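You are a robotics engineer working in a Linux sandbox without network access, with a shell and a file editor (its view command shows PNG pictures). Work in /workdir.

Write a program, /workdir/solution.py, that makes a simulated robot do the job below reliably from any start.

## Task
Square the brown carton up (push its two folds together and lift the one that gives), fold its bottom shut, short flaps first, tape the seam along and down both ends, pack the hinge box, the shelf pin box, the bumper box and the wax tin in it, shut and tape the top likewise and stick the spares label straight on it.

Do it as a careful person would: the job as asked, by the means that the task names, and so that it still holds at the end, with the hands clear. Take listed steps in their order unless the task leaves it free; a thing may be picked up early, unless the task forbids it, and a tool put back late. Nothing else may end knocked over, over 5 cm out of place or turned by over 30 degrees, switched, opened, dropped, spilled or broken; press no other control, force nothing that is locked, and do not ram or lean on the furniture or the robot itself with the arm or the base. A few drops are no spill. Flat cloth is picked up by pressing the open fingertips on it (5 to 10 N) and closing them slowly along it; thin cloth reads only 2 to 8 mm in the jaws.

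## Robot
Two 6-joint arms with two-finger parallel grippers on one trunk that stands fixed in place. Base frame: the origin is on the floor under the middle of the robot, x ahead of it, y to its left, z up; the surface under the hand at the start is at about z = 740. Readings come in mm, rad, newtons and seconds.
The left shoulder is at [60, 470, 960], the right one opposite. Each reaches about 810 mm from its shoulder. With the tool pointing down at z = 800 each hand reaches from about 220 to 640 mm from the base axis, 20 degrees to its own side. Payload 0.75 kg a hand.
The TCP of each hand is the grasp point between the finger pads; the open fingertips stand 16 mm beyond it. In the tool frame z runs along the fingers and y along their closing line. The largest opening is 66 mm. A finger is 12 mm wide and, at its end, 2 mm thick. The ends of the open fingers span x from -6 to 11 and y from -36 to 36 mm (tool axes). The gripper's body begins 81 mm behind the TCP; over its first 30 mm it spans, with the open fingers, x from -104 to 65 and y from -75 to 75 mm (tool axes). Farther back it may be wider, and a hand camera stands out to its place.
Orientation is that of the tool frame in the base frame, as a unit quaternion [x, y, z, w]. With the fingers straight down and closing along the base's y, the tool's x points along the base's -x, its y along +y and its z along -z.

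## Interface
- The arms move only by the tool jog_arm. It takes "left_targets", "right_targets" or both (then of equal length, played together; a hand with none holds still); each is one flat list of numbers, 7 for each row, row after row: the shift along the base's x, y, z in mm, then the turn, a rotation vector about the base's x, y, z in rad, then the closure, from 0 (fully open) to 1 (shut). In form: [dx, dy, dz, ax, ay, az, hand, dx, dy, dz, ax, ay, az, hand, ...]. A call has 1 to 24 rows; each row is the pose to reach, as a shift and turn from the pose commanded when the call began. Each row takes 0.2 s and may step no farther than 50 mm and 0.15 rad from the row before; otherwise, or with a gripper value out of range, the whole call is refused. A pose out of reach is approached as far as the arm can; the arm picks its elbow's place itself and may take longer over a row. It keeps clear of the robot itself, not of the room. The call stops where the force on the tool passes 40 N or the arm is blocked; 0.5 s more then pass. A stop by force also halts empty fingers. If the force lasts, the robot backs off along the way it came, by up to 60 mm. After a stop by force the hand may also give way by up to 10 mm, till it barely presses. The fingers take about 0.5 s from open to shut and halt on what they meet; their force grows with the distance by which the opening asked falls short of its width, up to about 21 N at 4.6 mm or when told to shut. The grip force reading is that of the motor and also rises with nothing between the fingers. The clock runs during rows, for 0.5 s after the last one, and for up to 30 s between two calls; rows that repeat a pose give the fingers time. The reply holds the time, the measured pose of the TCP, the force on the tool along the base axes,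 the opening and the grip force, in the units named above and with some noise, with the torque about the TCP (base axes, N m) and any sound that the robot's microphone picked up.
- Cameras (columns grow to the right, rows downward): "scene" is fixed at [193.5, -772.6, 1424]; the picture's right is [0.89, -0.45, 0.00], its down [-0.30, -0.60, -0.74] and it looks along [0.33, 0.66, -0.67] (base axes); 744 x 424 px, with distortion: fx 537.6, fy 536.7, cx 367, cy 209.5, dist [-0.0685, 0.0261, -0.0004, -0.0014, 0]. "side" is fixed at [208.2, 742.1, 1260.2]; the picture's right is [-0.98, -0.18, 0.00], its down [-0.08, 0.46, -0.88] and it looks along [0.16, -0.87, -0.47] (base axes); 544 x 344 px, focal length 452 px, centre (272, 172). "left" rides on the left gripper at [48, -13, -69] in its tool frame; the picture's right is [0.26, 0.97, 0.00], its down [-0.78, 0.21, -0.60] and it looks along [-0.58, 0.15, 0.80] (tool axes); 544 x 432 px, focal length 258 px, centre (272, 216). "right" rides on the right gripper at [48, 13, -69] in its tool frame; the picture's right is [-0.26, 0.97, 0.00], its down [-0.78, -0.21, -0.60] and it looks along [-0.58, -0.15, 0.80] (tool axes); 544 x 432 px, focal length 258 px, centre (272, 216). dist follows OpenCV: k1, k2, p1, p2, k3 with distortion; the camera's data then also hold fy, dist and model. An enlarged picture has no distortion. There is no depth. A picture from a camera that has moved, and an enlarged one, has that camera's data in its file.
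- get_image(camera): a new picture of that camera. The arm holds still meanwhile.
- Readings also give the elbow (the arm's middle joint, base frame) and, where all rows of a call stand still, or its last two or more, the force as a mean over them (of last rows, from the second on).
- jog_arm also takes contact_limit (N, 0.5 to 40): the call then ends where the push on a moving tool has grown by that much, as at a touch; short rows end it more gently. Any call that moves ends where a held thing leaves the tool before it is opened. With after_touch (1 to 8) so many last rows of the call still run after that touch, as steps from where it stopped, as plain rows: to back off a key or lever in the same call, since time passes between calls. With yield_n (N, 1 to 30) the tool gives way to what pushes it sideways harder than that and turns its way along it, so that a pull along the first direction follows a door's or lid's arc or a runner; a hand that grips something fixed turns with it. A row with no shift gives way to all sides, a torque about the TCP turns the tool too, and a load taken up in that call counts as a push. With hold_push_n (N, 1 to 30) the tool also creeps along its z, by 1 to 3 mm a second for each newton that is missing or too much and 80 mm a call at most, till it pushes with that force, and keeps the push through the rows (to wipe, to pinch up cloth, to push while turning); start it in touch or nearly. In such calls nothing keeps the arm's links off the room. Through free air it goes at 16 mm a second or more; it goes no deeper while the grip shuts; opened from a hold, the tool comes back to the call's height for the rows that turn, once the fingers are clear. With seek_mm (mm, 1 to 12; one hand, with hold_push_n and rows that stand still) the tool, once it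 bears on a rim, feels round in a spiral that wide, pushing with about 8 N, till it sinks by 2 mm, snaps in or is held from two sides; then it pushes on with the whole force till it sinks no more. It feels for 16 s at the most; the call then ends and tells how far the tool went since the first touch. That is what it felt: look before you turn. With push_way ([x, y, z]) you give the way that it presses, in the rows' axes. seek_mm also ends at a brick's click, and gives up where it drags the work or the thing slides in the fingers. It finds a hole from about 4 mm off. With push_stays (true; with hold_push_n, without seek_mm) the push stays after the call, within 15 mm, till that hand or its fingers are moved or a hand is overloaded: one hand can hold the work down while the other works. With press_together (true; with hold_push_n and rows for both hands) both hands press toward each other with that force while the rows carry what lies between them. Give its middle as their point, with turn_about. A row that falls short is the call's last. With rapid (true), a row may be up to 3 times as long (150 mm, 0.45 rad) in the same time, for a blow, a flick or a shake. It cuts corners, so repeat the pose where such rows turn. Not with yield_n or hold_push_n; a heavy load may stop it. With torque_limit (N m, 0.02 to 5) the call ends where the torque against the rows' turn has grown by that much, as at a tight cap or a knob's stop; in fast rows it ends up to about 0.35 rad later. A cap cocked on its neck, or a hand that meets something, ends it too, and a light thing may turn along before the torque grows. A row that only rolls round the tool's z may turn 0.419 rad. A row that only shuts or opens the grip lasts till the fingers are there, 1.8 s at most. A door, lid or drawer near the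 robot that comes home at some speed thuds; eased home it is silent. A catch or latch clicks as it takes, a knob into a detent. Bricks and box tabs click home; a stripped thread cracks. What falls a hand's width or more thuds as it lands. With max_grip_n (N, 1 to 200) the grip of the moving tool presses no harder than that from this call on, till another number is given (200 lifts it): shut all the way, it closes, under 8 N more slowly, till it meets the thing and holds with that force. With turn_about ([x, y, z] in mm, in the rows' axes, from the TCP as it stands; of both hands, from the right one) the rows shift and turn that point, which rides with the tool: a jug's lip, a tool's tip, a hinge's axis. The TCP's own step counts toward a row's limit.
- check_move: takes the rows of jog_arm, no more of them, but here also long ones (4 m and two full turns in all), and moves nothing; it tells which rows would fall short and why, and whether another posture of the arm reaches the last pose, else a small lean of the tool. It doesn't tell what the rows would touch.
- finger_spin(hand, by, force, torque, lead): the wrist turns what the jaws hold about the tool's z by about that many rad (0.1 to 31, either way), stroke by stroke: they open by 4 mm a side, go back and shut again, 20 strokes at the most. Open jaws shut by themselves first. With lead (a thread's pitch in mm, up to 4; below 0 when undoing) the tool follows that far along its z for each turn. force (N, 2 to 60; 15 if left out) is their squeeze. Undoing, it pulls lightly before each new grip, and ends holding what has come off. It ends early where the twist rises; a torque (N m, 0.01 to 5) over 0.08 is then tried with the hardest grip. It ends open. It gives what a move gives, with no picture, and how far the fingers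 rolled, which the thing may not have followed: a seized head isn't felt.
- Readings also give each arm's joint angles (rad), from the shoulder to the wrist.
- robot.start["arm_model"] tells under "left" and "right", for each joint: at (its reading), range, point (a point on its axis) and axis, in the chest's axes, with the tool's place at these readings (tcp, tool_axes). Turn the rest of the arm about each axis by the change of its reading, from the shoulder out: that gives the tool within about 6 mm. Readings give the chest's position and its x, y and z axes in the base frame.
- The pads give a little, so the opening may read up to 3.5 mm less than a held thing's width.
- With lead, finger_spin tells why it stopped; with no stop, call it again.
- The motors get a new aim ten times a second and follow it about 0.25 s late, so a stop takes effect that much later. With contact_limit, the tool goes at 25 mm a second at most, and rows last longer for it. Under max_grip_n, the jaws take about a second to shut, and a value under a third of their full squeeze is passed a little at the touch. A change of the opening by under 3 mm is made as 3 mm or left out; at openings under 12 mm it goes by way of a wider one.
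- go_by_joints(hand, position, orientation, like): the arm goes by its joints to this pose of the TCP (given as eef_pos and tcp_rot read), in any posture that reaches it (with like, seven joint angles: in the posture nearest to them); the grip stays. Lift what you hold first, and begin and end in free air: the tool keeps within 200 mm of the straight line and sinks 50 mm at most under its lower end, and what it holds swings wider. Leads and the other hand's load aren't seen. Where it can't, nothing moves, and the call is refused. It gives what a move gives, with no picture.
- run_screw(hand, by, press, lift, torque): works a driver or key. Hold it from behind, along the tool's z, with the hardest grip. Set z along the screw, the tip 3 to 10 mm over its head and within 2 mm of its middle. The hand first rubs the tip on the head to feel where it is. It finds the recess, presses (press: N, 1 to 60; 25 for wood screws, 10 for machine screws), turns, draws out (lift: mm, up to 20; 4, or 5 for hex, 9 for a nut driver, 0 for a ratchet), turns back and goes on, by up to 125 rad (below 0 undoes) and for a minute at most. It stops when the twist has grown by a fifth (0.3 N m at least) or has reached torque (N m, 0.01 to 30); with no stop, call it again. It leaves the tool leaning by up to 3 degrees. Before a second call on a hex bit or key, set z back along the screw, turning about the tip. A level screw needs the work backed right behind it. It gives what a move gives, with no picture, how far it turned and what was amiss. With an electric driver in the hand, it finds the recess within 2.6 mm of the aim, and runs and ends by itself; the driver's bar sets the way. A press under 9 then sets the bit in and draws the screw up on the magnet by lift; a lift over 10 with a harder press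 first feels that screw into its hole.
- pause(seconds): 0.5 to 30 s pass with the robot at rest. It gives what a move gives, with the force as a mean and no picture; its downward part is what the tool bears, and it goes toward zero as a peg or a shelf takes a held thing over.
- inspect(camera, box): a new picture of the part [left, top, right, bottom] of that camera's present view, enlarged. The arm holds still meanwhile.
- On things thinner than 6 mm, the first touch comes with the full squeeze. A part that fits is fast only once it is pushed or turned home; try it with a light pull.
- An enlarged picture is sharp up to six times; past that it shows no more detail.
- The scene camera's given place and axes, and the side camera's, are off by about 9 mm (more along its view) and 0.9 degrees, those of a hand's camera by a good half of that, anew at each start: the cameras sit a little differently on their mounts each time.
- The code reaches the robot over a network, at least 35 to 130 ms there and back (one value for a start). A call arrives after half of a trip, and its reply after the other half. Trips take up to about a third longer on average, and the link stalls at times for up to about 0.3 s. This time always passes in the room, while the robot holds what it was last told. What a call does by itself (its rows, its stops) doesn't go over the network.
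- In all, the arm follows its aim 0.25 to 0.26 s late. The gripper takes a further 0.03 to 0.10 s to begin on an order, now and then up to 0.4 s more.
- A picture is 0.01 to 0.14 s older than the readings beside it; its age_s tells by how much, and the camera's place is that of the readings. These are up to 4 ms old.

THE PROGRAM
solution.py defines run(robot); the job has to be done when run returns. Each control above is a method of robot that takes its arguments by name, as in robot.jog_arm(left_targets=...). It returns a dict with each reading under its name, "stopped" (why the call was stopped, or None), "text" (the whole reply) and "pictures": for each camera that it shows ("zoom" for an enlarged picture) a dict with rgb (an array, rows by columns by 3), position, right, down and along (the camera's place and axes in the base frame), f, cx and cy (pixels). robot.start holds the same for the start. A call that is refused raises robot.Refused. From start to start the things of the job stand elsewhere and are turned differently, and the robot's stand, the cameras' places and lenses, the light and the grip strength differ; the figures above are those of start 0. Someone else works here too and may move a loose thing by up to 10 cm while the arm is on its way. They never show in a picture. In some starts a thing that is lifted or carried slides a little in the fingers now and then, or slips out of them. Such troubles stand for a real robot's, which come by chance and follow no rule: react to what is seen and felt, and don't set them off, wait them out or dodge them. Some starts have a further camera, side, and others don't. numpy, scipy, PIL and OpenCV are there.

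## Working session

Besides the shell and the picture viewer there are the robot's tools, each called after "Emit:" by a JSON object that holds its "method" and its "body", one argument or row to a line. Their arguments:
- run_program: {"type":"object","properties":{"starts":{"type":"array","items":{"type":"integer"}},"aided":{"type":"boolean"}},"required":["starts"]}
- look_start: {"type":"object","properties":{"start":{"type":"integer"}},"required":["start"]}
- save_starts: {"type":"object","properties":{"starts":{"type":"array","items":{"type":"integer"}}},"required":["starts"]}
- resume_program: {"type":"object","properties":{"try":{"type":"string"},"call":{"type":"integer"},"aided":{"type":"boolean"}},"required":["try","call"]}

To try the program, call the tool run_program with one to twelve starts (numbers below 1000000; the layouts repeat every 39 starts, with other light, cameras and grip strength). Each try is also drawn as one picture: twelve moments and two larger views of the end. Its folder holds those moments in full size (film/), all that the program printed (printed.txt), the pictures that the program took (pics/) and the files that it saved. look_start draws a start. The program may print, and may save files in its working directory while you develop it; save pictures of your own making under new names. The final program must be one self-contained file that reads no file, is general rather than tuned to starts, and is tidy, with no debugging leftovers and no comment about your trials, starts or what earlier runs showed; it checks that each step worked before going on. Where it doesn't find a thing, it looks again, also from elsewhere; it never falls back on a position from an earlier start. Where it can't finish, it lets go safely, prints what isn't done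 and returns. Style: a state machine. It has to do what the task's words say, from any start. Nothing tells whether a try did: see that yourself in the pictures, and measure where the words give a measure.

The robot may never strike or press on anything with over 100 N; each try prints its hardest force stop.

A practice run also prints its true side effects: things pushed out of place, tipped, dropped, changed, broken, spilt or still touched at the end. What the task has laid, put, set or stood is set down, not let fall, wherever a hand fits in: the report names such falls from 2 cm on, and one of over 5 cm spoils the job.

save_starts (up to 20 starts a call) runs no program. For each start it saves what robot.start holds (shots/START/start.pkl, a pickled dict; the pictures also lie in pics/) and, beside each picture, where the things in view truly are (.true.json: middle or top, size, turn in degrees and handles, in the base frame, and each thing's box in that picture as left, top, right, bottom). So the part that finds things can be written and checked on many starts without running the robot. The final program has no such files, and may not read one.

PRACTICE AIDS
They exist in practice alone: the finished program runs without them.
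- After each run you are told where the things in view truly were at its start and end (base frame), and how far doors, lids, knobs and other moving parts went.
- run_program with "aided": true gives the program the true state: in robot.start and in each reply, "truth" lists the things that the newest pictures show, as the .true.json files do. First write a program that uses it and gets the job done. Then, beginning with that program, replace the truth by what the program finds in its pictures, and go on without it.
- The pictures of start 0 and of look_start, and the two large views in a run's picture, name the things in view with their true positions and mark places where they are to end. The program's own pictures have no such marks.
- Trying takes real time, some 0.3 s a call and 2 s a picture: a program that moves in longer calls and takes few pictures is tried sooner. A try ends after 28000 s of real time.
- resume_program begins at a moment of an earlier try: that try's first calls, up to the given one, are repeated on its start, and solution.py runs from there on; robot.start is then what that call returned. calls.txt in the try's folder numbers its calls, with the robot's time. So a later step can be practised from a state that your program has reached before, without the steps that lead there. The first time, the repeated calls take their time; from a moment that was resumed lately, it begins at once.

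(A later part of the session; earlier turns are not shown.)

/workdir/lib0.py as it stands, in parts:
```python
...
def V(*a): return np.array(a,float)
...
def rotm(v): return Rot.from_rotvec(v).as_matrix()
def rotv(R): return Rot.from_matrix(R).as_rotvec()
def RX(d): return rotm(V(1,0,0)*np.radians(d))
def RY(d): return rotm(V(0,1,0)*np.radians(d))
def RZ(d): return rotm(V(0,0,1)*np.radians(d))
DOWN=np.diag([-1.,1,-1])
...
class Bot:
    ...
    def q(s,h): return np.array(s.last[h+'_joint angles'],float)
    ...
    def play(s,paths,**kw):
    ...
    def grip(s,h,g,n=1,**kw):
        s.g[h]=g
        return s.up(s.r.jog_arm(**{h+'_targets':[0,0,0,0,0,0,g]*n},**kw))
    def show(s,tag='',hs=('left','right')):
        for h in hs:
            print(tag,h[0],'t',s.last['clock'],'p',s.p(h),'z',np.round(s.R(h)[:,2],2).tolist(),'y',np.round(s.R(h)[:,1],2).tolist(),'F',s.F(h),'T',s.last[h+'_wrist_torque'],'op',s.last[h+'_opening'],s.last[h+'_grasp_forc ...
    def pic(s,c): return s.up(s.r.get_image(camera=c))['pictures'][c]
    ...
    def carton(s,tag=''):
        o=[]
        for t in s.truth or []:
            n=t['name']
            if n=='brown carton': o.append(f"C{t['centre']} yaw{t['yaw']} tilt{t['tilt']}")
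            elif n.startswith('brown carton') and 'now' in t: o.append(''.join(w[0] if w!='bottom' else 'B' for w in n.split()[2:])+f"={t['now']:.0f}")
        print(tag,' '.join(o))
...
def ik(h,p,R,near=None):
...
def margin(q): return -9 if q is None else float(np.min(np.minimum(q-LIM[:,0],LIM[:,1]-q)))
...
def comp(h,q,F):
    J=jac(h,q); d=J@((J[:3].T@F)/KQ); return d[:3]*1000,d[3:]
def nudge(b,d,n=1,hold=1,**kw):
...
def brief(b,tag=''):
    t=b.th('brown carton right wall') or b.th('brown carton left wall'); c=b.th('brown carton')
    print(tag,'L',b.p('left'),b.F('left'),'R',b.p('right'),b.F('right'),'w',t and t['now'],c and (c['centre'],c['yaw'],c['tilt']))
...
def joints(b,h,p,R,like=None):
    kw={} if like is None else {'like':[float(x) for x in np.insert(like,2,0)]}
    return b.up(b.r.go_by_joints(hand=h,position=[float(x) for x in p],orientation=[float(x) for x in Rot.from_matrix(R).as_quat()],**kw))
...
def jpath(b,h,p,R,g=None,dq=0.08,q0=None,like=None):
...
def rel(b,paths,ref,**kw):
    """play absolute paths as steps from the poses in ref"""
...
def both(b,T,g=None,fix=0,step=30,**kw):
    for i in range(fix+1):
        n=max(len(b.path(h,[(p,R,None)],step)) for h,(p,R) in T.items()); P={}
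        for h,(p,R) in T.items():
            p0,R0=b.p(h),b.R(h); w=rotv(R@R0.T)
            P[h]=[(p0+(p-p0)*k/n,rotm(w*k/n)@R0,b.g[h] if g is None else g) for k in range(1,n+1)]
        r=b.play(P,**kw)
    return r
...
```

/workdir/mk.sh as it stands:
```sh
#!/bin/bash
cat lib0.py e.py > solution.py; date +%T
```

Emit:
{"method": "run_program", "body": {
  "starts": [0],
  "aided": true
}}

```text
start 0: the program crashed; ended at 30 s after 24 calls; force stops 0; side effects: spares right is still touched; spares back is still touched; picture: runs/027_start0/film.png
truly, at the start (base frame, mm): brown carton middle [460.0, -98.0, 742.0], turned -90.0 degrees; hinge box middle [367.0, 90.0, 760.0], turned -70.0 degrees; brown carton inside top [415.0, -98.0, 828.0], turned -90.0 degrees; shelf pin box middle [328.0, 222.0, 755.0], turned 138.0 degrees; bumper box middle [453.0, 215.0, 752.0], turned 140.0 degrees; wax tin middle [465.0, 92.0, 757.0], turned -99.0 degrees; spares label middle [605.0, 142.0, 815.0], turned -90.0 degrees; brown carton back bottom flap middle [366.0, -268.0, 752.0], turned to 0.0 degrees (shut 90.0, open 0.0); brown carton front bottom flap middle [366.0, -98.0, 742.0], turned to 0.0 degrees (shut 90.0, open 0.0); brown carton back wall middle [460.0, -268.0, 752.0], turned to 178.0 degrees (shut 90.0, open 0.0); brown carton left bottom flap middle [370.0, -63.0, 749.0], turned to 0.0 degrees (shut 90.0, open 0.0); brown carton right bottom flap middle [370.0, -303.0, 745.0], turned to -0.0 degrees (shut 90.0, open 0.0); brown carton left wall middle [460.0, -63.0, 749.0], turned to 2.0 degrees (shut 90.0, open 0.0); brown carton right wall middle [460.0, -303.0, 745.0], turned to 2.0 degrees (shut 90.0, open 0.0);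 brown carton back top flap middle [554.0, -268.0, 752.0], turned to 0.0 degrees (shut 90.0, open 0.0); brown carton front top flap middle [554.0, -98.0, 742.0], turned to 0.0 degrees (shut 90.0, open 0.0)
truly, at the end (base frame, mm): brown carton middle [463.0, -82.0, 742.0], turned -91.0 degrees; hinge box middle [355.0, 128.0, 760.0], turned -84.0 degrees; brown carton inside top [419.0, -81.0, 828.0], turned -91.0 degrees; shelf pin box middle [328.0, 222.0, 755.0], turned 138.0 degrees; bumper box middle [453.0, 215.0, 752.0], turned 140.0 degrees; wax tin middle [455.0, 116.0, 757.0], turned -93.0 degrees; spares label middle [605.0, 142.0, 815.0], turned -90.0 degrees; brown carton left wall middle [465.0, 84.0, 816.0], turned to 120.9 degrees (shut 90.0, open 0.0); brown carton left bottom flap middle [375.0, 84.0, 816.0], turned to 1.3 degrees (shut 90.0, open 0.0); brown carton right wall middle [463.0, -159.0, 818.0], turned to 120.9 degrees (shut 90.0, open 0.0); brown carton back wall middle [464.0, 6.0, 891.0], turned to 59.1 degrees (shut 90.0, open 0.0); brown carton right bottom flap middle [373.0, -159.0, 817.0], turned to -0.0 degrees (shut 90.0, open 0.0); brown carton left top flap middle [555.0, 82.0, 816.0], turned to 1.7 degrees (shut 90.0, open 0.0); brown carton right top flap middle [553.0, -160.0, 817.0], turned to -0.0 degrees (shut 90.0, open 0.0); brown carton back bottom flap middle [370.0, 7.0, 891.0], turned to 0.0 degrees (shut 90.0, open 0.0); brown carton back top flap middle [558.0, 5.0, 892.0], turned to -1.0 degrees (shut 90.0, open 0.0)
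truly, parts that move: brown carton back bottom flap turns from 90 (shut) to 0 (open) degrees: 0 at the start, 0 to 0 on the way, 0 at the end; brown carton front bottom flap turns from 90 (shut) to 0 (open) degrees: 0 at the start, 0 to 0 on the way, 0 at the end; brown carton back wall turns from 90 (shut) to 0 (open) degrees: 178 at the start, 59.1 to 178 on the way, 59.1 at the end; brown carton left bottom flap turns from 90 (shut) to 0 (open) degrees: 0 at the start, 0 to 2.2 on the way, 1.3 at the end; brown carton right bottom flap turns from 90 (shut) to 0 (open) degrees: -0 at the start, -0 to -0 on the way, -0 at the end; brown carton left wall turns from 90 (shut) to 0 (open) degrees: 2 at the start, 2 to 120.9 on the way, 120.9 at the end; brown carton right wall turns from 90 (shut) to 0 (open) degrees: 2 at the start, 2 to 120.9 on the way, 120.9 at the end; brown carton back top flap turns from 90 (shut) to 0 (open) degrees: 0 at the start, -1 to 0 on the way, -1 at the end
2  37.4 765.1] [ 2.1  8.  10.9] R [ 460.5 -399.7  780.7] [  1.2 -14.6  -1.4] w 2.0 ([460.0, -94.0, 747.0], -89.0, 2)
 L [458.2  37.8 765.2] [ 3.1 10.  11.6] R [ 461.3 -398.4  781.1] [  0.  -17.   -1.6] w 7.8 ([460.0, -94.0, 742.0], -89.0, 0)
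F 17
15 L [458.5  37.9 765.5] [ 2.4 11.6 12.5] R [ 463.3 -393.8  802.2] [  1.6 -12.3  -2.7] w 15.3 ([460.0, -94.0, 742.0], -89.0, 0)
25 L [458.5  39.  765.6] [1.8 1.1 9.1] R [ 460.4 -383.2  831. ] [ 0.2 -5.9 -2.2] w 25.5 ([460.0, -94.0, 742.0], -89.0, 0)
35 L [458.7  39.4 765.7] [0.9 2.3 9.5] R [ 459.7 -375.4  854.4] [ 0.5 -5.2 -2.9] w 26.3 ([460.0, -93.0, 748.0], -89.0, 3)
45 L [459.4  40.5 766.8] [-0.2  4.6 11. ] R [ 461.  -353.8  877.4] [ 0.1 -4.5 -3.8] w 40.7 ([461.0, -94.0, 744.0], -89.0, 1)
55 L [460.   41.1 767.5] [ 0.   4.8 12.5] R [ 461.1 -327.9  897.3] [-2.1 -3.  -1.2] w 53.8 ([463.0, -95.0, 742.0], -89.0, 0)
65 L [460.6  41.6 767.8] [-2.2  5.9 10.3] R [ 459.8 -300.8  918.8] [-3.6 -4.7 -0.9] w 63.8 ([463.0, -97.0, 744.0], -89.0, 1)
75 L [456.8  42.2 760.4] [1.1 2.  5.2] R [ 458.8 -270.8  928.3] [-6.3 -5.4 -1. ] w 76.2 ([464.0, -100.0, 743.0], -89.0, 0)
85 L [445.3  85.9 777.7] [ 6.1 -4.9 -4. ] R [ 457.8 -238.5  932.9] [-6.2 -6.2  0. ] w 66.8 ([457.0, -51.0, 747.0], -87.0, 2)
95 L [448.7 142.4 870. ] [ 5.8 -3.7 -1.2] R [ 459.8 -211.8  933.5] [-7.1 -7.6 -0.1] w 76.8 ([458.0, -48.0, 744.0], -86.0, 1)
105 L [447.6 143.  869.9] [ 6.2 -4.4 -2.8] R [ 460.2 -181.8  931.6] [-7.3 -6.8  3.2] w 88.3 ([459.0, -48.0, 742.0], -86.0, 0)
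115 L [447.6 143.  870. ] [ 5.1 -3.6 -2.8] R [ 458.3 -149.6  930.3] [-6.4 -6.3 11.5] w 99.1 ([459.0, -48.0, 742.0], -86.0, 0)
125 L [447.5 143.1 870. ] [ 5.7 -2.9 -3.3] R [ 455.3 -120.2  909.6] [-6.8 -6.9  4.6] w 120.8 ([463.0, -82.0, 742.0], -91.0, 0)
Traceback (most recent call last):
  File "solution.py", line 225, in run
    a,e=pose(prev),pose(th); d={Rt:(e[0]-a[0],rotv(e[1]@a[1].T))}
                   ~~~~^^^^
  File "solution.py", line 221, in pose
    dp,dw=comp(Rt,ik(Rt,p,Rr,b.q(Rt)),Y@V(0,Fd,0))
          ~~~~^^^^^^^^^^^^^^^^^^^^^^^^^^^^^^^^^^^^
  File "solution.py", line 121, in comp
    J=jac(h,q); d=J@((J[:3].T@F)/KQ); return d[:3]*1000,d[3:]
  File "solution.py", line 115, in jac
    if len(q)==7: q=q[[0,1,3,4,5,6]]
       ~~~^^^
TypeError: len() of unsized object
```

```bash
cd /workdir && grep -n "" runs/027_start0/printed.txt | head -9 | cut -c1-150; sed -n 8,16p runs/027_start0/calls.txt; cat > e.py <<'EOF'
def run(robot):
    b=Bot(robot,{L:.2,Rt:.2})
    c=b.th('brown carton'); Y=RZ(c['yaw']+90); F=17
    Rr=Y@RX(30)@RZ(-90)@DOWN
    p0=b.p(Rt); k0=V(7+.16*10,0,6); C0=p0+Rr@k0
    th0=np.radians(7); B=C0+Y@V(0,172*np.cos(th0),-172*np.sin(th0))
    def pose(th):
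        t=np.radians(th); s=np.interp(th,[25,80],[10,16]); Fd=np.interp(th,[7,20,35,70,90],[F,13,8,6,10])
        p=B+Y@V(0,-172*np.cos(t),172*np.sin(t))-Rr@V(7+.16*s,0,16-s)
        dp,dw=comp(Rt,ik(Rt,p,Rr,b.q(Rt)),Y@V(0,Fd,0))
        return p+dp,rotm(dw)@Rr
    prev=7
    for th in (15,25,35,45,55,65,75,85,95):
        a,e=pose(prev),pose(th); d={Rt:(e[0]-a[0],rotv(e[1]@a[1].T))}
        if th==35: d[L]=comp(L,b.q(L),Y@V(0,4,4))
        r=nudge(b,d,2,0); brief(b,th); prev=th
    for dy,dz in ((12,-8),(8,-8),(4,-10),(2,-10),(0,-10),(0,-10),(0,-8),(0,-8)):
        nudge(b,{Rt:(Y@V(0,dy,dz),V(0,0,0))},2,0); brief(b,'dn')
    b.pic('scene'); b.pic('side')
    for i in range(5): nudge(b,{Rt:(Y@V(0,-40,15),V(0,0,0))},3,0); brief(b,'rel')
EOF
./mk.sh
```

```text
1: L [461.1  41.4 764. ] [-5.9  4.9  1.6] R [ 459.8 -405.   761.1] [ 0.8 -1.6  0.9] w 2.0 ([460.0, -98.0, 742.0], -90.0, 0)
2: L [459.6  33.7 765.2] [-7.5 12.   6.4] R [ 461.2 -404.1  760.7] [ 6.5 -8.1 -0.2] w 2.0 ([460.0, -97.0, 742.0], -90.0, 0)
3: L [459.9  34.  765. ] [ 1.8  2.  12.9] R [ 457.6 -403.7  772.1] [ 4.6 -6.6 -4.7] w 2.0 ([460.0, -97.0, 744.0], -90.0, 1)
4: L [459.8  34.8 764.8] [ 4.8  1.4 11.4] R [ 458.5 -402.7  777.8] [ 0.  -9.6 -3.9] w 2.0 ([460.0, -97.0, 746.0], -90.0, 2)
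5: L [458.9  36.2 764.9] [6.2 2.8 9.5] R [ 459.2 -401.2  780. ] [  0.3 -10.7  -4. ] w 2.0 ([460.0, -95.0, 746.0], -90.0, 2)
6: L [458.2  37.4 765.1] [ 2.1  8.  10.9] R [ 460.5 -399.7  780.7] [  1.2 -14.6  -1.4] w 2.0 ([460.0, -94.0, 747.0], -89.0, 2)
7: L [458.2  37.8 765.2] [ 3.1 10.  11.6] R [ 461.3 -398.4  781.1] [  0.  -17.   -1.6] w 7.8 ([460.0, -94.0, 742.0], -89.0, 0)
8:F 17
9:15 L [458.5  37.9 765.5] [ 2.4 11.6 12.5] R [ 463.3 -393.8  802.2] [  1.6 -12.3  -2.7] w 15.3 ([460.0, -94.0, 742.0], -89.0, 0)
8 12.6 s jog_arm
9 13.9 s jog_arm
10 15.3 s jog_arm
11 16.7 s jog_arm
12 18.0 s jog_arm
13 19.0 s jog_arm
14 20.1 s jog_arm
15 21.0 s jog_arm
16 22.0 s jog_arm
06:40:08
```

Emit:
{"method": "resume_program", "body": {
  "try": "027_start0",
  "call": 12,
  "aided": true
}}

```text
start 0: the program ran to its end; ended at 41 s after 24 calls; force stops 1, the hardest at 42 N; side effects: none; picture: runs/028_start0/film.png
truly, at the start (base frame, mm): brown carton middle [460.0, -98.0, 742.0], turned -90.0 degrees; hinge box middle [367.0, 90.0, 760.0], turned -70.0 degrees; brown carton inside top [415.0, -98.0, 828.0], turned -90.0 degrees; shelf pin box middle [328.0, 222.0, 755.0], turned 138.0 degrees; bumper box middle [453.0, 215.0, 752.0], turned 140.0 degrees; wax tin middle [465.0, 92.0, 757.0], turned -99.0 degrees; spares label middle [605.0, 142.0, 815.0], turned -90.0 degrees; brown carton back bottom flap middle [366.0, -268.0, 752.0], turned to 0.0 degrees (shut 90.0, open 0.0); brown carton front bottom flap middle [366.0, -98.0, 742.0], turned to 0.0 degrees (shut 90.0, open 0.0); brown carton back wall middle [460.0, -268.0, 752.0], turned to 178.0 degrees (shut 90.0, open 0.0); brown carton left bottom flap middle [370.0, -63.0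, 749.0], turned to 0.0 degrees (shut 90.0, open 0.0); brown carton right bottom flap middle [370.0, -303.0, 745.0], turned to -0.0 degrees (shut 90.0, open 0.0); brown carton left wall middle [460.0, -63.0, 749.0], turned to 2.0 degrees (shut 90.0, open 0.0); brown carton right wall middle [460.0, -303.0, 745.0], turned to 2.0 degrees (shut 90.0, open 0.0); brown carton back top flap middle [554.0, -268.0, 752.0], turned to 0.0 degrees (shut 90.0, open 0.0); brown carton front top flap middle [554.0, -98.0, 742.0], turned to 0.0 degrees (shut 90.0, open 0.0)
truly, at the end (base frame, mm): brown carton middle [465.0, -210.0, 742.0], turned -90.0 degrees; hinge box middle [356.0, 86.0, 760.0], turned -80.0 degrees; shelf pin box middle [328.0, 222.0, 755.0], turned 138.0 degrees; bumper box middle [453.0, 215.0, 752.0], turned 140.0 degrees; wax tin middle [465.0, 92.0, 757.0], turned -99.0 degrees; spares label middle [605.0, 142.0, 815.0], turned -90.0 degrees; brown carton left wall middle [466.0, -92.0, 829.0], turned to 87.3 degrees (shut 90.0, open 0.0); brown carton right wall middle [463.0, -336.0, 829.0], turned to 87.3 degrees (shut 90.0, open 0.0); brown carton back wall middle [464.0, -218.0, 915.0], turned to 92.7 degrees (shut 90.0, open 0.0); brown carton left bottom flap middle [376.0, -91.0, 829.0], turned to -0.1 degrees (shut 90.0, open 0.0); brown carton right bottom flap middle [374.0, -335.0, 828.0], turned to 0.0 degrees (shut 90.0, open 0.0); brown carton back bottom flap middle [371.0, -217.0, 915.0], turned to 0.1 degrees (shut 90.0, open 0.0); brown carton right top flap middle [553.0, -337.0, 828.0], turned to 0.0 degrees (shut 90.0, open 0.0); brown carton back top flap middle [558.0, -219.0, 915.0], turned to 0.1 degrees (shut 90.0, open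 0.0); brown carton left top flap middle [555.0, -93.0, 829.0], turned to -0.1 degrees (shut 90.0, open 0.0); label feeder middle [631.0, 142.0, 777.0], turned -90.0 degrees
truly, parts that move: brown carton back bottom flap turns from 90 (shut) to 0 (open) degrees: 0 at the start, 0 to 0.1 on the way, 0.1 at the end; brown carton front bottom flap turns from 90 (shut) to 0 (open) degrees: 0 at the start, 0 to 0.1 on the way, 0.1 at the end; brown carton back wall turns from 90 (shut) to 0 (open) degrees: 178 at the start, 45 to 178 on the way, 92.7 at the end; brown carton left bottom flap turns from 90 (shut) to 0 (open) degrees: 0 at the start, -0.1 to 0 on the way, -0.1 at the end; brown carton right bottom flap turns from 90 (shut) to 0 (open) degrees: -0 at the start, -0 to -0 on the way, 0 at the end; brown carton left wall turns from 90 (shut) to 0 (open) degrees: 2 at the start, 2 to 135 on the way, 87.3 at the end; brown carton right wall turns from 90 (shut) to 0 (open) degrees: 2 at the start, 2 to 135 on the way, 87.3 at the end; brown carton back top flap turns from 90 (shut) to 0 (open) degrees: 0 at the start, 0 to 0.1 on the way, 0.1 at the end
, 742.0], -89.0, 0)
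45 L [459.3  40.2 766.9] [ 1.3  8.8 11.6] R [ 460.6 -350.4  879.1] [-1.4 -6.9 -0.2] w 45.5 ([461.0, -95.0, 742.0], -89.0, 0)
55 L [460.2  40.4 767.3] [ 0.6  9.  12.1] R [ 460.9 -328.4  899. ] [-1.3 -7.5  2.8] w 55.8 ([461.0, -96.0, 742.0], -89.0, 0)
65 L [459.3  42.3 763.9] [1.2 8.  5.4] R [ 459.3 -299.8  916. ] [-0.5 -6.1  3.5] w 67.5 ([462.0, -98.0, 742.0], -90.0, 0)
75 L [453.8  39.  760.7] [0.7 4.8 4.1] R [ 455.6 -261.5  928.4] [-2.3 -3.7  3.5] w 83.2 ([462.0, -103.0, 742.0], -91.0, 0)
85 L [449.8  35.  760.5] [1.8 5.1 3.2] R [ 451.2 -232.4  930.5] [-6.9 -6.8 -0.7] w 103.7 ([460.0, -140.0, 743.0], -91.0, 0)
95 L [449.8  34.9 760.4] [0.1 4.1 5. ] R [ 442.6 -189.3  931.4] [-5.4 -3.1  0.9] w 106.9 ([456.0, -165.0, 742.0], -93.0, 0)
dn L [442.2  27.5 760.6] [-0.6  0.9  3.1] R [ 443.9 -176.3  927. ] [-4.7 -2.5  3.9] w 111.2 ([456.0, -165.0, 742.0], -93.0, 0)
dn L [442.4  27.8 760.3] [-0.8  1.9  3.5] R [ 446.6 -171.7  920.7] [-6.  -4.5  4.6] w 118.6 ([458.0, -176.0, 744.0], -92.0, 1)
dn L [442.4  27.8 760.3] [-0.9  2.   4.3] R [ 447.9 -166.4  910.7] [-2.7 -2.4  4.3] w 128.7 ([458.0, -190.0, 749.0], -92.0, 3)
dn L [442.5  27.8 760.3] [0.3 1.6 3. ] R [ 449.  -162.9  903.3] [ 0.2 -3.9  8.7] w 135.0 ([459.0, -198.0, 752.0], -92.0, 5)
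dn L [442.6  27.9 760.2] [0.9 1.8 0.9] R [ 449.9 -161.8  902.7] [-3.3 -6.6 16.9] w 135.0 ([459.0, -197.0, 752.0], -92.0, 5)
dn L [442.9  27.9 760.2] [1.  1.1 0.1] R [ 450.9 -161.   902.5] [ -6.6 -10.1  25.2] w 135.0 ([460.0, -196.0, 752.0], -92.0, 5)
dn L [443.1  27.9 760.1] [0.6 1.8 0.7] R [ 451.8 -160.4  902.3] [-10.6 -13.7  31.2] w 135.0 ([461.0, -196.0, 751.0], -92.0, 5)
STOP stopped in row 2 (right hand): the force on the tool passed its limit at 42 N (the reading
dn L [443.1  27.8 760.5] [-3.1  2.9  3.4] R [ 452.2 -162.6  903.4] [-3.4 -4.3  4.1] w 135.0 ([462.0, -197.0, 752.0], -91.0, 5)
rel L [442.9  27.7 760.6] [-2.8  2.5  3.5] R [ 453.7 -195.5  914.2] [6.8 2.8 0.4] w 121.7 ([464.0, -210.0, 742.0], -91.0, 0)
rel L [442.8  27.7 760.6] [-3.4  2.4  1.8] R [ 453.1 -233.3  931.8] [4.8 3.4 0.7] w 107.5 ([464.0, -210.0, 742.0], -91.0, 0)
rel L [442.8  27.7 760.6] [-3.2  2.1  2.1] R [ 455.8 -277.1  945.4] [ 7.1  2.4 -1.2] w 90.6 ([465.0, -210.0, 742.0], -90.0, 0)
rel L [442.8  27.7 760.7] [-0.8  1.9  0.8] R [ 456.1 -317.7  958.5] [ 3.8  0.6 -1.6] w 87.3 ([465.0, -210.0, 742.0], -90.0, 0)
rel L [442.8  27.7 760.7] [-1.3  1.5  1.6] R [ 454.7 -355.5  973.7] [ 0.2  0.3 -2.6] w 87.3 ([465.0, -210.0, 742.0], -90.0, 0)
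```

```bash
cd /workdir && tail -1 runs/028_start0/calls.txt; cat >> lib0.py <<'EOF'
def tbox(b):
    l,r=b.th('brown carton left wall'),b.th('brown carton right wall')
    l,r=V(*l['centre']),V(*r['centre'])
    if l[1]<r[1]: l,r=r,l
    d=l-r; return (l+r)/2,RZ(np.degrees(np.arctan2(-d[0],d[1])))
SG={L:1,Rt:-1}
def side(h,beta): return RX(-SG[h]*beta)@RZ(-SG[h]*90)@DOWN
EOF
cat > e.py <<'EOF'
def run(robot):
    b=Bot(robot,{L:.2,Rt:.2})
    c,Y=tbox(b); print(c)
    both(b,{h:(b.p(h)+V(0,SG[h]*10,120 if h==L else 0),b.R(h)) for h in SG})
    def pose(h,c,Y,phi,out):
        R=Y@RY(phi)@side(h,60); return c+Y@V(0,SG[h]*(122+out),0)-R@V(-6,0,16),R
    b.play({h:jpath(b,h,pose(h,c,Y,-45,40)[0]+V(0,0,60),pose(h,c,Y,-45,40)[1],0) for h in SG}); b.show()
    both(b,{h:pose(h,c,Y,-45,20) for h in SG},fix=1); brief(b)
    d={}
    for h in SG:
        dp,dw=comp(h,b.q(h),Y@V(0,-SG[h]*6,0)); d[h]=(dp+Y@V(0,-SG[h]*20,0),dw)
    nudge(b,d,5,1); brief(b,'clamp'); print(tbox(b)[0])
    c2=V(400,-150,876)
    way=[(c,Y,-45),(c+V(-10,10,50),Y,-40),((c+c2)/2*V(1,1,0)+V(0,0,925),Y,-15),(c2+V(0,0,50),RZ(0),25),(c2+V(0,0,25),RZ(0),45)]
    for a,e in zip(way,way[1:]):
        P={h:[pose(h,a[0]+(e[0]-a[0])*k/8,e[1],a[2]+(e[2]-a[2])*k/8,0)+(0,) for k in range(1,9)] for h in SG}
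        rel(b,P,{h:pose(h,*a,0) for h in SG}); brief(b,e[2]); print(tbox(b)[0])
    b.pic('scene')
    for i in range(4): nudge(b,{h:(V(0,0,-10),V(0,0,0)) for h in SG},2,0); brief(b,'dn'); b.carton()
    nudge(b,{h:(V(0,SG[h]*60,0),V(0,0,0)) for h in SG},5,0); brief(b,'rel'); b.carton(); print(tbox(b)[0])
    b.pic('scene'); b.pic('side')
EOF
./mk.sh
```

```text
36 40.5 s jog_arm
06:43:09
```

Emit:
{"method": "resume_program", "body": {
  "try": "028_start0",
  "call": 36,
  "aided": true
}}

```text
start 0: the program ran to its end; ended at 61 s after 17 calls; force stops 1, the hardest at 42 N; side effects: none; picture: runs/029_start0/film.png
truly, at the start (base frame, mm): brown carton middle [460.0, -98.0, 742.0], turned -90.0 degrees; hinge box middle [367.0, 90.0, 760.0], turned -70.0 degrees; brown carton inside top [415.0, -98.0, 828.0], turned -90.0 degrees; shelf pin box middle [328.0, 222.0, 755.0], turned 138.0 degrees; bumper box middle [453.0, 215.0, 752.0], turned 140.0 degrees; wax tin middle [465.0, 92.0, 757.0], turned -99.0 degrees; spares label middle [605.0, 142.0, 815.0], turned -90.0 degrees; brown carton back bottom flap middle [366.0, -268.0, 752.0], turned to 0.0 degrees (shut 90.0, open 0.0); brown carton front bottom flap middle [366.0, -98.0, 742.0], turned to 0.0 degrees (shut 90.0, open 0.0); brown carton back wall middle [460.0, -268.0, 752.0], turned to 178.0 degrees (shut 90.0, open 0.0); brown carton left bottom flap middle [370.0, -63.0, 749.0], turned to 0.0 degrees (shut 90.0, open 0.0); brown carton right bottom flap middle [370.0, -303.0, 745.0], turned to -0.0 degrees (shut 90.0, open 0.0); brown carton left wall middle [460.0, -63.0, 749.0], turned to 2.0 degrees (shut 90.0, open 0.0); brown carton right wall middle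 [460.0, -303.0, 745.0], turned to 2.0 degrees (shut 90.0, open 0.0); brown carton back top flap middle [554.0, -268.0, 752.0], turned to 0.0 degrees (shut 90.0, open 0.0); brown carton front top flap middle [554.0, -98.0, 742.0], turned to 0.0 degrees (shut 90.0, open 0.0)
truly, at the end (base frame, mm): brown carton middle [476.0, -169.0, 742.0], turned -80.0 degrees; hinge box middle [356.0, 86.0, 760.0], turned -80.0 degrees; shelf pin box middle [328.0, 222.0, 755.0], turned 138.0 degrees; bumper box middle [453.0, 215.0, 752.0], turned 140.0 degrees; wax tin middle [465.0, 92.0, 757.0], turned -99.0 degrees; spares label middle [605.0, 142.0, 815.0], turned -90.0 degrees; brown carton right bottom flap middle [413.0, -335.0, 822.0], turned to 0.0 degrees (shut 90.0, open 0.0); brown carton left wall middle [461.0, -80.0, 823.0], turned to 68.1 degrees (shut 90.0, open 0.0); brown carton left bottom flap middle [373.0, -96.0, 823.0], turned to 1.1 degrees (shut 90.0, open 0.0); brown carton right wall middle [502.0, -320.0, 822.0], turned to 68.1 degrees (shut 90.0, open 0.0); brown carton left top flap middle [550.0, -65.0, 823.0], turned to -0.1 degrees (shut 90.0, open 0.0); brown carton back bottom flap middle [394.0, -247.0, 903.0], turned to 0.1 degrees (shut 90.0, open 0.0); brown carton front bottom flap middle [384.0, -185.0, 742.0], turned to 0.1 degrees (shut 90.0, open 0.0); red tape gun middle [475.0, -528.0, 769.0], turned 10.0 degrees; brown carton back wall middle [487.0, -231.0, 903.0], turned to 111.9 degrees (shut 90.0, open 0.0); brown carton right top flap middle [591.0, -305.0, 822.0], turned to 0.0 degrees (shut 90.0, open 0.0)
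truly, parts that move: brown carton back bottom flap turns from 90 (shut) to 0 (open) degrees: 0 at the start, 0 to 0.1 on the way, 0.1 at the end; brown carton front bottom flap turns from 90 (shut) to 0 (open) degrees: 0 at the start, 0 to 0.1 on the way, 0.1 at the end; brown carton back wall turns from 90 (shut) to 0 (open) degrees: 178 at the start, 45 to 178 on the way, 111.9 at the end; brown carton left bottom flap turns from 90 (shut) to 0 (open) degrees: 0 at the start, -0.1 to 1.1 on the way, 1.1 at the end; brown carton right bottom flap turns from 90 (shut) to 0 (open) degrees: -0 at the start, -0 to -0 on the way, 0 at the end; brown carton left wall turns from 90 (shut) to 0 (open) degrees: 2 at the start, 2 to 135 on the way, 68.1 at the end; brown carton right wall turns from 90 (shut) to 0 (open) degrees: 2 at the start, 2 to 135 on the way, 68.1 at the end; brown carton back top flap turns from 90 (shut) to 0 (open) degrees: 0 at the start, 0 to 0.1 on the way, 0.1 at the end
[ 464.5 -214.   829. ]
 l t 46.4 p [455.4 -42.2 903.1] z [0.23, -0.87, -0.43] y [0.38, -0.33, 0.86] F [ 4.5 -3.  -4.6] T [0.13, -0.43, -0.29] op 65.9 0.0 q [0.77, 0.69, 0.0, 1.47, 1.7, 0.49, 3.02]
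 r t 46.4 p [ 459.1 -381.3  914.2] z [0.24, 0.87, -0.44] y [-0.45, -0.3, -0.84] F [ 0.6 -0.4  1. ] T [0.02, -0.03, 0.14] op 65.9 0.1 q [-0.24, 0.35, 0.0, 2.05, 1.28, 1.22, 2.74]
 L [461.1 -56.9 830. ] [-4.9  5.1  3.4] R [ 460.6 -373.6  829.4] [ 0.4 -0.9  2.1] w 87.3 ([465.0, -210.0, 742.0], -90.0, 0)
clamp L [444.7 -92.9 835.3] [-5.5  7.   3. ] R [ 457.  -340.6  827.4] [ 2.3 -2.1 -0.4] w 46.3 ([486.0, -192.0, 788.0], -75.0, 23)
[ 494.  -220.5  869. ]
-40 L [437.4 -86.3 850.9] [ 2.8 -4.1 -5.1] R [ 450.  -334.2  860.3] [ 4.2 -3.4 -4.7] w 45.5 ([482.0, -178.0, 790.0], -76.0, 24)
[ 489.  -206.5  872. ]
-15 L [435.8 -85.8 852.3] [ 1.8 -3.5 -7. ] R [ 446.6 -331.1  866. ] [ 3.1 -2.3 -4.8] w 45.1 ([481.0, -178.0, 792.0], -77.0, 25)
[ 488. -205.  874.]
25 L [434.8 -82.3 851.2] [ 2.9 -4.7 -5.3] R [ 441.6 -327.3  863.9] [-1.  -1.3 -4.1] w 45.7 ([480.0, -177.0, 793.0], -78.0, 26)
[ 485.5 -203.5  875.5]
45 L [434.9 -81.1 849.9] [ 2.5 -3.4 -5. ] R [ 441.1 -327.3  863.6] [-0.5 -1.5 -2.6] w 46.1 ([480.0, -177.0, 793.0], -78.0, 25)
[ 485.5 -203.   875. ]
dn L [435.2 -81.9 852.9] [-1.   0.3  2.3] R [ 441.2 -327.2  857.9] [-2.8 -1.3  2.2] w 46.1 ([480.0, -178.0, 792.0], -78.0, 25)
 C[480.0, -178.0, 792.0] yaw-78.0 tilt25 lw=46 lBf=0 rBf=0 rw=46 fBf=0 bBf=0 ltf=-0 bw=134 ftf=1 rtf=0
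dn L [434.8 -81.4 844.1] [-1.7  2.4  3.5] R [ 440.3 -327.2  847.5] [-2.3 -2.4  2.7] w 45.3 ([480.0, -178.0, 790.0], -78.0, 24)
 C[480.0, -178.0, 790.0] yaw-78.0 tilt24 lw=45 lBf=0 rBf=0 rw=45 fBf=0 ltf=-0 bBf=0 bw=135 ftf=1 rtf=0
dn L [434.  -80.3 833. ] [-1.8  5.4  3.2] R [ 441.  -326.9  836.6] [-3.2 -1.   3.4] w 44.1 ([480.0, -179.0, 788.0], -78.0, 23)
 C[480.0, -179.0, 788.0] yaw-78.0 tilt23 lw=44 lBf=0 rBf=0 rw=44 fBf=0 ltf=-0 bBf=0 bw=136 ftf=1 rtf=0
dn L [434.3 -81.2 825.8] [-2.9  6.4  4.7] R [ 440.8 -327.2  826.3] [-3.3 -0.5  2.7] w 40.6 ([480.0, -180.0, 785.0], -78.0, 21)
 C[480.0, -180.0, 785.0] yaw-78.0 tilt21 lw=41 lBf=0 rBf=0 fBf=0 rw=41 bBf=0 ltf=-0 bw=139 ftf=1 rtf=0
rel L [426.7 -24.5 811.1] [ 5.1 -5.1 -6.4] R [ 438.8 -381.6  827.4] [-3.4  1.   2.4] w 68.1 ([476.0, -169.0, 742.0], -80.0, 0)
 C[476.0, -169.0, 742.0] yaw-80.0 tilt0 rBf=0 lw=68 lBf=1 rw=68 ltf=-0 bBf=0 fBf=0 bw=112
[ 481.5 -200.   822.5]
```

```bash
cd /workdir && cat >> lib0.py <<'EOF'
def ik2(h,p,R):
    a=ik(h,p,R)
    if a is None: return []
    w=lambda x:(x+np.pi)%(2*np.pi)-np.pi
    return [a,V(a[0],a[1],a[2],w(a[3]+np.pi),-a[4],w(a[5]+np.pi))]
def track(h,poses,q):
    """continuous joint track (unwrapped) along poses"""
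    out=[]
    for p,R,*_ in poses:
        S=ik2(h,p,R)
        if not S: return None
        S=[q+(s-q+np.pi)%(2*np.pi)-np.pi for s in S]; q=min(S,key=lambda s:np.abs(s-q).sum()); out.append(q)
    return np.array(out)
def plan(h,poses):
    best=(-9,None)
    for q in ik2(h,*poses[0][:2]):
        Q=track(h,poses,q)
        if Q is None: return best
        m=min(margin(x) for x in Q)
        if m>best[0]: best=(m,Q)
    return best
EOF
cat > t.py <<'EOF'
from lib0 import *
np.set_printoptions(precision=2)
for c in (V(465,-210,828),V(400,-100,870),V(350,-20,870)):
  for beta in (60,):
    for h in SG:
      for roll in (-1,1):
        P=[]
        for phi in range(-45,46,10):
            R=RY(phi)@RX(-SG[h]*beta)@RZ(roll*SG[h]*90)@DOWN; P.append((c+V(0,SG[h]*122,0)-R@V(0,0,16),R))
        for q in ik2(h,*P[0]):
            Q=track(h,P,q)
            if Q is not None: print(c,beta,h,'housing up' if roll<0 else 'camera up','m %.2f'%min(margin(x) for x in Q),Q[0,3:],Q[4,3:],Q[-1,3:])
EOF
python3 t.py
```

```text
[ 465. -210.  828.] 60 right housing up m 0.19 [-1.5  -1.15 -0.42] [-1.96 -1.2   0.6 ] [-2.17 -1.65  1.55]
[ 465. -210.  828.] 60 right housing up m -1.64 [1.64 1.15 2.72] [1.19 1.2  3.74] [0.98 1.65 4.7 ]
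[ 465. -210.  828.] 60 right camera up m -1.64 [-1.5  -1.15  2.72] [-1.96 -1.2   3.74] [-2.17 -1.65  4.7 ]
[ 465. -210.  828.] 60 right camera up m 0.36 [ 1.64  1.15 -0.42] [1.19 1.2  0.6 ] [0.98 1.65 1.55]
[ 400. -100.  870.] 60 left housing up m 0.44 [-0.63 -0.67 -0.49] [-1.51 -0.71  0.87] [-1.76 -1.22  1.83]
[ 400. -100.  870.] 60 left housing up m -1.92 [2.51 0.67 2.65] [1.63 0.71 4.01] [1.38 1.22 4.98]
[ 400. -100.  870.] 60 left camera up m -1.92 [-0.63 -0.67  2.65] [-1.51 -0.71  4.01] [-1.76 -1.22  4.98]
[ 400. -100.  870.] 60 left camera up m 0.44 [ 2.51  0.67 -0.49] [1.63 0.71 0.87] [1.38 1.22 1.83]
[ 400. -100.  870.] 60 right housing up m 0.38 [-1.13 -1.01 -0.48] [-1.72 -1.02  0.63] [-1.99 -1.45  1.56]
[ 400. -100.  870.] 60 right housing up m -1.65 [2.01 1.01 2.66] [1.42 1.02 3.77] [1.15 1.45 4.7 ]
[ 400. -100.  870.] 60 right camera up m -1.65 [-1.13 -1.01  2.66] [-1.72 -1.02  3.77] [-1.99 -1.45  4.7 ]
[ 400. -100.  870.] 60 right camera up m 0.61 [ 2.01  1.01 -0.48] [1.42 1.02 0.63] [1.15 1.45 1.56]
[350. -20. 870.] 60 left housing up m 0.58 [-0.61 -0.85 -0.61] [-1.4  -0.8   0.62] [-1.76 -1.25  1.6 ]
[350. -20. 870.] 60 left housing up m -1.68 [2.53 0.85 2.53] [1.74 0.8  3.76] [1.39 1.25 4.74]
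[350. -20. 870.] 60 left camera up m -1.68 [-0.61 -0.85  2.53] [-1.4  -0.8   3.76] [-1.76 -1.25  4.74]
[350. -20. 870.] 60 left camera up m 0.52 [ 2.53  0.85 -0.61] [1.74 0.8  0.62] [1.39 1.25 1.6 ]
[350. -20. 870.] 60 right housing up m 0.53 [-0.72 -0.92 -0.6 ] [-1.46 -0.86  0.59] [-1.81 -1.3   1.55]
[350. -20. 870.] 60 right housing up m -1.63 [2.42 0.92 2.54] [1.68 0.86 3.73] [1.33 1.3  4.69]
[350. -20. 870.] 60 right camera up m -1.63 [-0.72 -0.92  2.54] [-1.46 -0.86  3.73] [-1.81 -1.3   4.69]
[350. -20. 870.] 60 right camera up m 0.64 [ 2.42  0.92 -0.6 ] [1.68 0.86 0.59] [1.33 1.3  1.55]
```

```bash
cd /workdir && cat > e.py <<'EOF'
def run(robot):
    b=Bot(robot,{L:.2,Rt:.2})
    c,Y=tbox(b); print(c)
    both(b,{h:(b.p(h)+V(0,SG[h]*10,120 if h==L else 0),b.R(h)) for h in SG})
    def pose(h,c,Y,phi,out):
        R=Y@RY(phi)@side(h,60); return c+Y@V(0,SG[h]*(122+out),0)-R@V(-6,0,16),R
    c2=V(400,-130,876)
    way=[(c,Y,-45),(c+V(-10,10,50),Y,-40),((c+c2)/2*V(1,1,0)+V(0,0,925),Y,-15),(c2+V(0,0,50),RZ(0),25),(c2+V(0,0,25),RZ(0),45)]
    Q={h:plan(h,[pose(h,*w,0) for w in way]) for h in SG}; print(Q)
    b.play({h:jpath(b,h,pose(h,c,Y,-45,50)[0]+V(0,0,80),pose(h,c,Y,-45,40)[1],0,like=Q[h][1][0]) for h in SG}); b.show()
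    both(b,{h:pose(h,c,Y,-45,20) for h in SG},fix=1); brief(b)
    d={}
    for h in SG:
        dp,dw=comp(h,b.q(h),Y@V(0,-SG[h]*6,0)); d[h]=(dp+Y@V(0,-SG[h]*20,0),dw)
    nudge(b,d,5,1); brief(b,'clamp'); print(tbox(b)[0])
    for a,e in zip(way,way[1:]):
        P={h:[pose(h,a[0]+(e[0]-a[0])*k/8,e[1],a[2]+(e[2]-a[2])*k/8,0)+(0,) for k in range(1,9)] for h in SG}
        rel(b,P,{h:pose(h,*a,0) for h in SG}); brief(b,e[2]); print(tbox(b)[0])
    b.pic('scene')
    for i in range(4): nudge(b,{h:(V(0,0,-10),V(0,0,0)) for h in SG},2,0); brief(b,'dn')
    nudge(b,{h:(V(0,SG[h]*60,0),V(0,0,0)) for h in SG},5,0); brief(b,'rel'); b.carton(); print(tbox(b)[0])
    b.pic('scene'); b.pic('side')
EOF
./mk.sh
```

```text
06:45:17
```

Emit:
{"method": "resume_program", "body": {
  "try": "028_start0",
  "call": 36,
  "aided": true
}}

```text
start 0: the program ran to its end; ended at 67 s after 18 calls; force stops 0; side effects: spares back is still touched; picture: runs/030_start0/film.png
truly, at the start (base frame, mm): brown carton middle [460.0, -98.0, 742.0], turned -90.0 degrees; hinge box middle [367.0, 90.0, 760.0], turned -70.0 degrees; brown carton inside top [415.0, -98.0, 828.0], turned -90.0 degrees; shelf pin box middle [328.0, 222.0, 755.0], turned 138.0 degrees; bumper box middle [453.0, 215.0, 752.0], turned 140.0 degrees; wax tin middle [465.0, 92.0, 757.0], turned -99.0 degrees; spares label middle [605.0, 142.0, 815.0], turned -90.0 degrees; brown carton back bottom flap middle [366.0, -268.0, 752.0], turned to 0.0 degrees (shut 90.0, open 0.0); brown carton front bottom flap middle [366.0, -98.0, 742.0], turned to 0.0 degrees (shut 90.0, open 0.0); brown carton back wall middle [460.0, -268.0, 752.0], turned to 178.0 degrees (shut 90.0, open 0.0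); brown carton left bottom flap middle [370.0, -63.0, 749.0], turned to 0.0 degrees (shut 90.0, open 0.0); brown carton right bottom flap middle [370.0, -303.0, 745.0], turned to -0.0 degrees (shut 90.0, open 0.0); brown carton left wall middle [460.0, -63.0, 749.0], turned to 2.0 degrees (shut 90.0, open 0.0); brown carton right wall middle [460.0, -303.0, 745.0], turned to 2.0 degrees (shut 90.0, open 0.0); brown carton back top flap middle [554.0, -268.0, 752.0], turned to 0.0 degrees (shut 90.0, open 0.0); brown carton front top flap middle [554.0, -98.0, 742.0], turned to 0.0 degrees (shut 90.0, open 0.0)
truly, at the end (base frame, mm): brown carton middle [464.0, -210.0, 742.0], turned -90.0 degrees; hinge box middle [356.0, 86.0, 760.0], turned -80.0 degrees; shelf pin box middle [328.0, 222.0, 755.0], turned 138.0 degrees; bumper box middle [453.0, 215.0, 752.0], turned 140.0 degrees; wax tin middle [465.0, 92.0, 757.0], turned -99.0 degrees; spares label middle [605.0, 142.0, 815.0], turned -90.0 degrees; brown carton back wall middle [464.0, -261.0, 908.0], turned to 107.7 degrees (shut 90.0, open 0.0); brown carton right wall middle [463.0, -358.0, 824.0], turned to 72.3 degrees (shut 90.0, open 0.0); brown carton back bottom flap middle [370.0, -261.0, 907.0], turned to 0.1 degrees (shut 90.0, open 0.0); brown carton right bottom flap middle [373.0, -357.0, 824.0], turned to 0.0 degrees (shut 90.0, open 0.0); brown carton back top flap middle [558.0, -262.0, 907.0], turned to 0.1 degrees (shut 90.0, open 0.0); brown carton right top flap middle [553.0, -358.0, 824.0], turned to 0.0 degrees (shut 90.0, open 0.0); brown carton left bottom flap middle [375.0, -113.0, 825.0], turned to -0.1 degrees (shut 90.0, open 0.0); brown carton left wall middle [465.0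, -114.0, 825.0], turned to 72.3 degrees (shut 90.0, open 0.0); red tape gun middle [475.0, -528.0, 769.0], turned 10.0 degrees; brown carton front bottom flap middle [371.0, -209.0, 742.0], turned to 0.1 degrees (shut 90.0, open 0.0)
truly, parts that move: brown carton back bottom flap turns from 90 (shut) to 0 (open) degrees: 0 at the start, 0 to 0.1 on the way, 0.1 at the end; brown carton front bottom flap turns from 90 (shut) to 0 (open) degrees: 0 at the start, 0 to 0.1 on the way, 0.1 at the end; brown carton back wall turns from 90 (shut) to 0 (open) degrees: 178 at the start, 92.7 to 178 on the way, 107.7 at the end; brown carton left bottom flap turns from 90 (shut) to 0 (open) degrees: 0 at the start, -0.1 to 0 on the way, -0.1 at the end; brown carton right bottom flap turns from 90 (shut) to 0 (open) degrees: -0 at the start, -0 to -0 on the way, 0 at the end; brown carton left wall turns from 90 (shut) to 0 (open) degrees: 2 at the start, 2 to 87.3 on the way, 72.3 at the end; brown carton right wall turns from 90 (shut) to 0 (open) degrees: 2 at the start, 2 to 87.3 on the way, 72.3 at the end; brown carton back top flap turns from 90 (shut) to 0 (open) degrees: 0 at the start, 0 to 0.1 on the way, 0.1 at the end
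214.   829. ]
{'left': (0.31441592058987267, array([[ 0.8,  0.9,  1.4, -0.8, -0.5, -0.2],
       [ 0.8,  0.8,  1.4, -1.1, -0.4,  0.1],
       [ 0.8,  0.6,  1.5, -1.7, -0.6,  1.1],
       [ 0.6,  0.6,  1.5, -1.8, -1. ,  1.7],
       [ 0.6,  0.8,  1.4, -1.8, -1.2,  1.9]])), 'right': (0.30978354204948944, array([[-0.2,  0.6,  2.2, -1.5, -1.1, -0.4],
       [-0.1,  0.4,  2.2, -1.6, -1.1, -0.2],
       [-0. ,  0.2,  2.1, -1.9, -1.1,  0.6],
       [ 0.1,  0.4,  1.9, -2. , -1.4,  1.3],
       [ 0.1,  0.5,  1.8, -2. , -1.5,  1.6]]))}
 l t 49.5 p [471.5 -22.6 912.6] z [0.33, -0.84, -0.44] y [0.74, -0.06, 0.67] F [ 5.7 -5.6 -3.3] T [0.0, 0.01, 0.1] op 65.9 0.1 q [0.76, 0.63, 0.0, 1.53, 1.81, 0.4, -2.88]
 r t 49.5 p [ 523.4 -427.9  929.6] z [0.58, 0.71, -0.41] y [-0.73, 0.22, -0.65] F [1.4 0.5 2.1] T [-0.01, 0.02, -0.1] op 65.9 0.0 q [-0.28, 0.32, 0.0, 2.04, 1.53, 0.99, -3.06]
 L [468.9 -32.7 893. ] [-4.   4.3  2.5] R [ 519.4 -426.4  924.7] [-2.2  0.6  1.2] w 87.3 ([465.0, -210.0, 742.0], -90.0, 0)
clamp L [449.2 -69.5 895.1] [-4.9  5.9  2.1] R [ 516.9 -388.5  921.8] [ 2.9 -2.1 -0.8] w 85.5 ([464.0, -210.0, 742.0], -90.0, 0)
[ 464.  -217.   828.5]
-40 L [437.9 -65.5 933.3] [ 5.1 -5.7 -4.2] R [ 504.6 -378.7  965.6] [ 0.2 -0.8 -3.8] w 85.3 ([464.0, -210.0, 742.0], -90.0, 0)
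[ 464.  -217.   828.5]
-15 L [415.7 -32.9 976. ] [ 0.1 -1.  -3.4] R [ 485.1 -347.2 1012.8] [-0.3 -0.2 -3.8] w 85.3 ([464.0, -210.0, 742.0], -90.0, 0)
[ 464.  -217.   828.5]
25 L [386.7   7.6 992.4] [ 2.1 -1.5  0.1] R [ 456.9 -305.7 1021.7] [-7.4 -1.2 -1.9] w 85.3 ([464.0, -210.0, 742.0], -90.0, 0)
[ 464.  -217.   828.5]
45 L [382.8   9.5 969.6] [-5.8  5.1  1.4] R [ 456.4 -304.3  996.4] [-7.4  0.3 -0.7] w 85.3 ([464.0, -210.0, 742.0], -90.0, 0)
[ 464.  -217.   828.5]
dn L [384.1   9.2 961.5] [-2.8  0.6  1.3] R [ 458.5 -303.6  990.8] [ 1.1 -0.5  2. ] w 85.3 ([464.0, -210.0, 742.0], -90.0, 0)
dn L [385.3   8.5 954.3] [ 0.4 -0.2  2.2] R [ 459.  -303.6  980.2] [1.1 0.3 1.9] w 85.3 ([464.0, -210.0, 742.0], -90.0, 0)
dn L [385.8   8.4 944.7] [ 0.3 -0.5  2. ] R [ 458.5 -303.6  970.1] [ 0.9 -0.3  1.8] w 85.3 ([464.0, -210.0, 742.0], -90.0, 0)
dn L [385.1   8.9 934.5] [ 0.8 -1.2  2.2] R [ 458.7 -303.2  964.8] [ 1.5 -0.7  7.7] w 85.6 ([464.0, -210.0, 742.0], -90.0, 0)
rel L [385.3  68.3 923.3] [ 6.2 -3.6 -2.7] R [ 456.3 -361.7  957.8] [-4.7  0.1  0.8] w 72.3 ([464.0, -210.0, 742.0], -90.0, 0)
 C[464.0, -210.0, 742.0] yaw-90.0 tilt0 bw=108 rw=72 bBf=0 rBf=0 btf=0 rtf=0 lBf=-0 lw=72 fBf=0
[ 464.  -236.   824.5]
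```

```bash
cd /workdir && python3 - <<'EOF'
s=open('e.py').read()
s=s.replace("""    b.play({h:jpath(b,h,pose(h,c,Y,-45,50)[0]+V(0,0,80),pose(h,c,Y,-45,40)[1],0,like=Q[h][1][0]) for h in SG}); b.show()
""","""    for h in SG:
        b.grip(h,0); r=joints(b,h,pose(h,c,Y,-45,70)[0]+V(0,0,120),pose(h,c,Y,-45,40)[1],like=Q[h][1][0]); print(r['stopped'])
    b.show()
""")
open('e.py','w').write(s)
EOF
./mk.sh
```

```text
06:46:34
```

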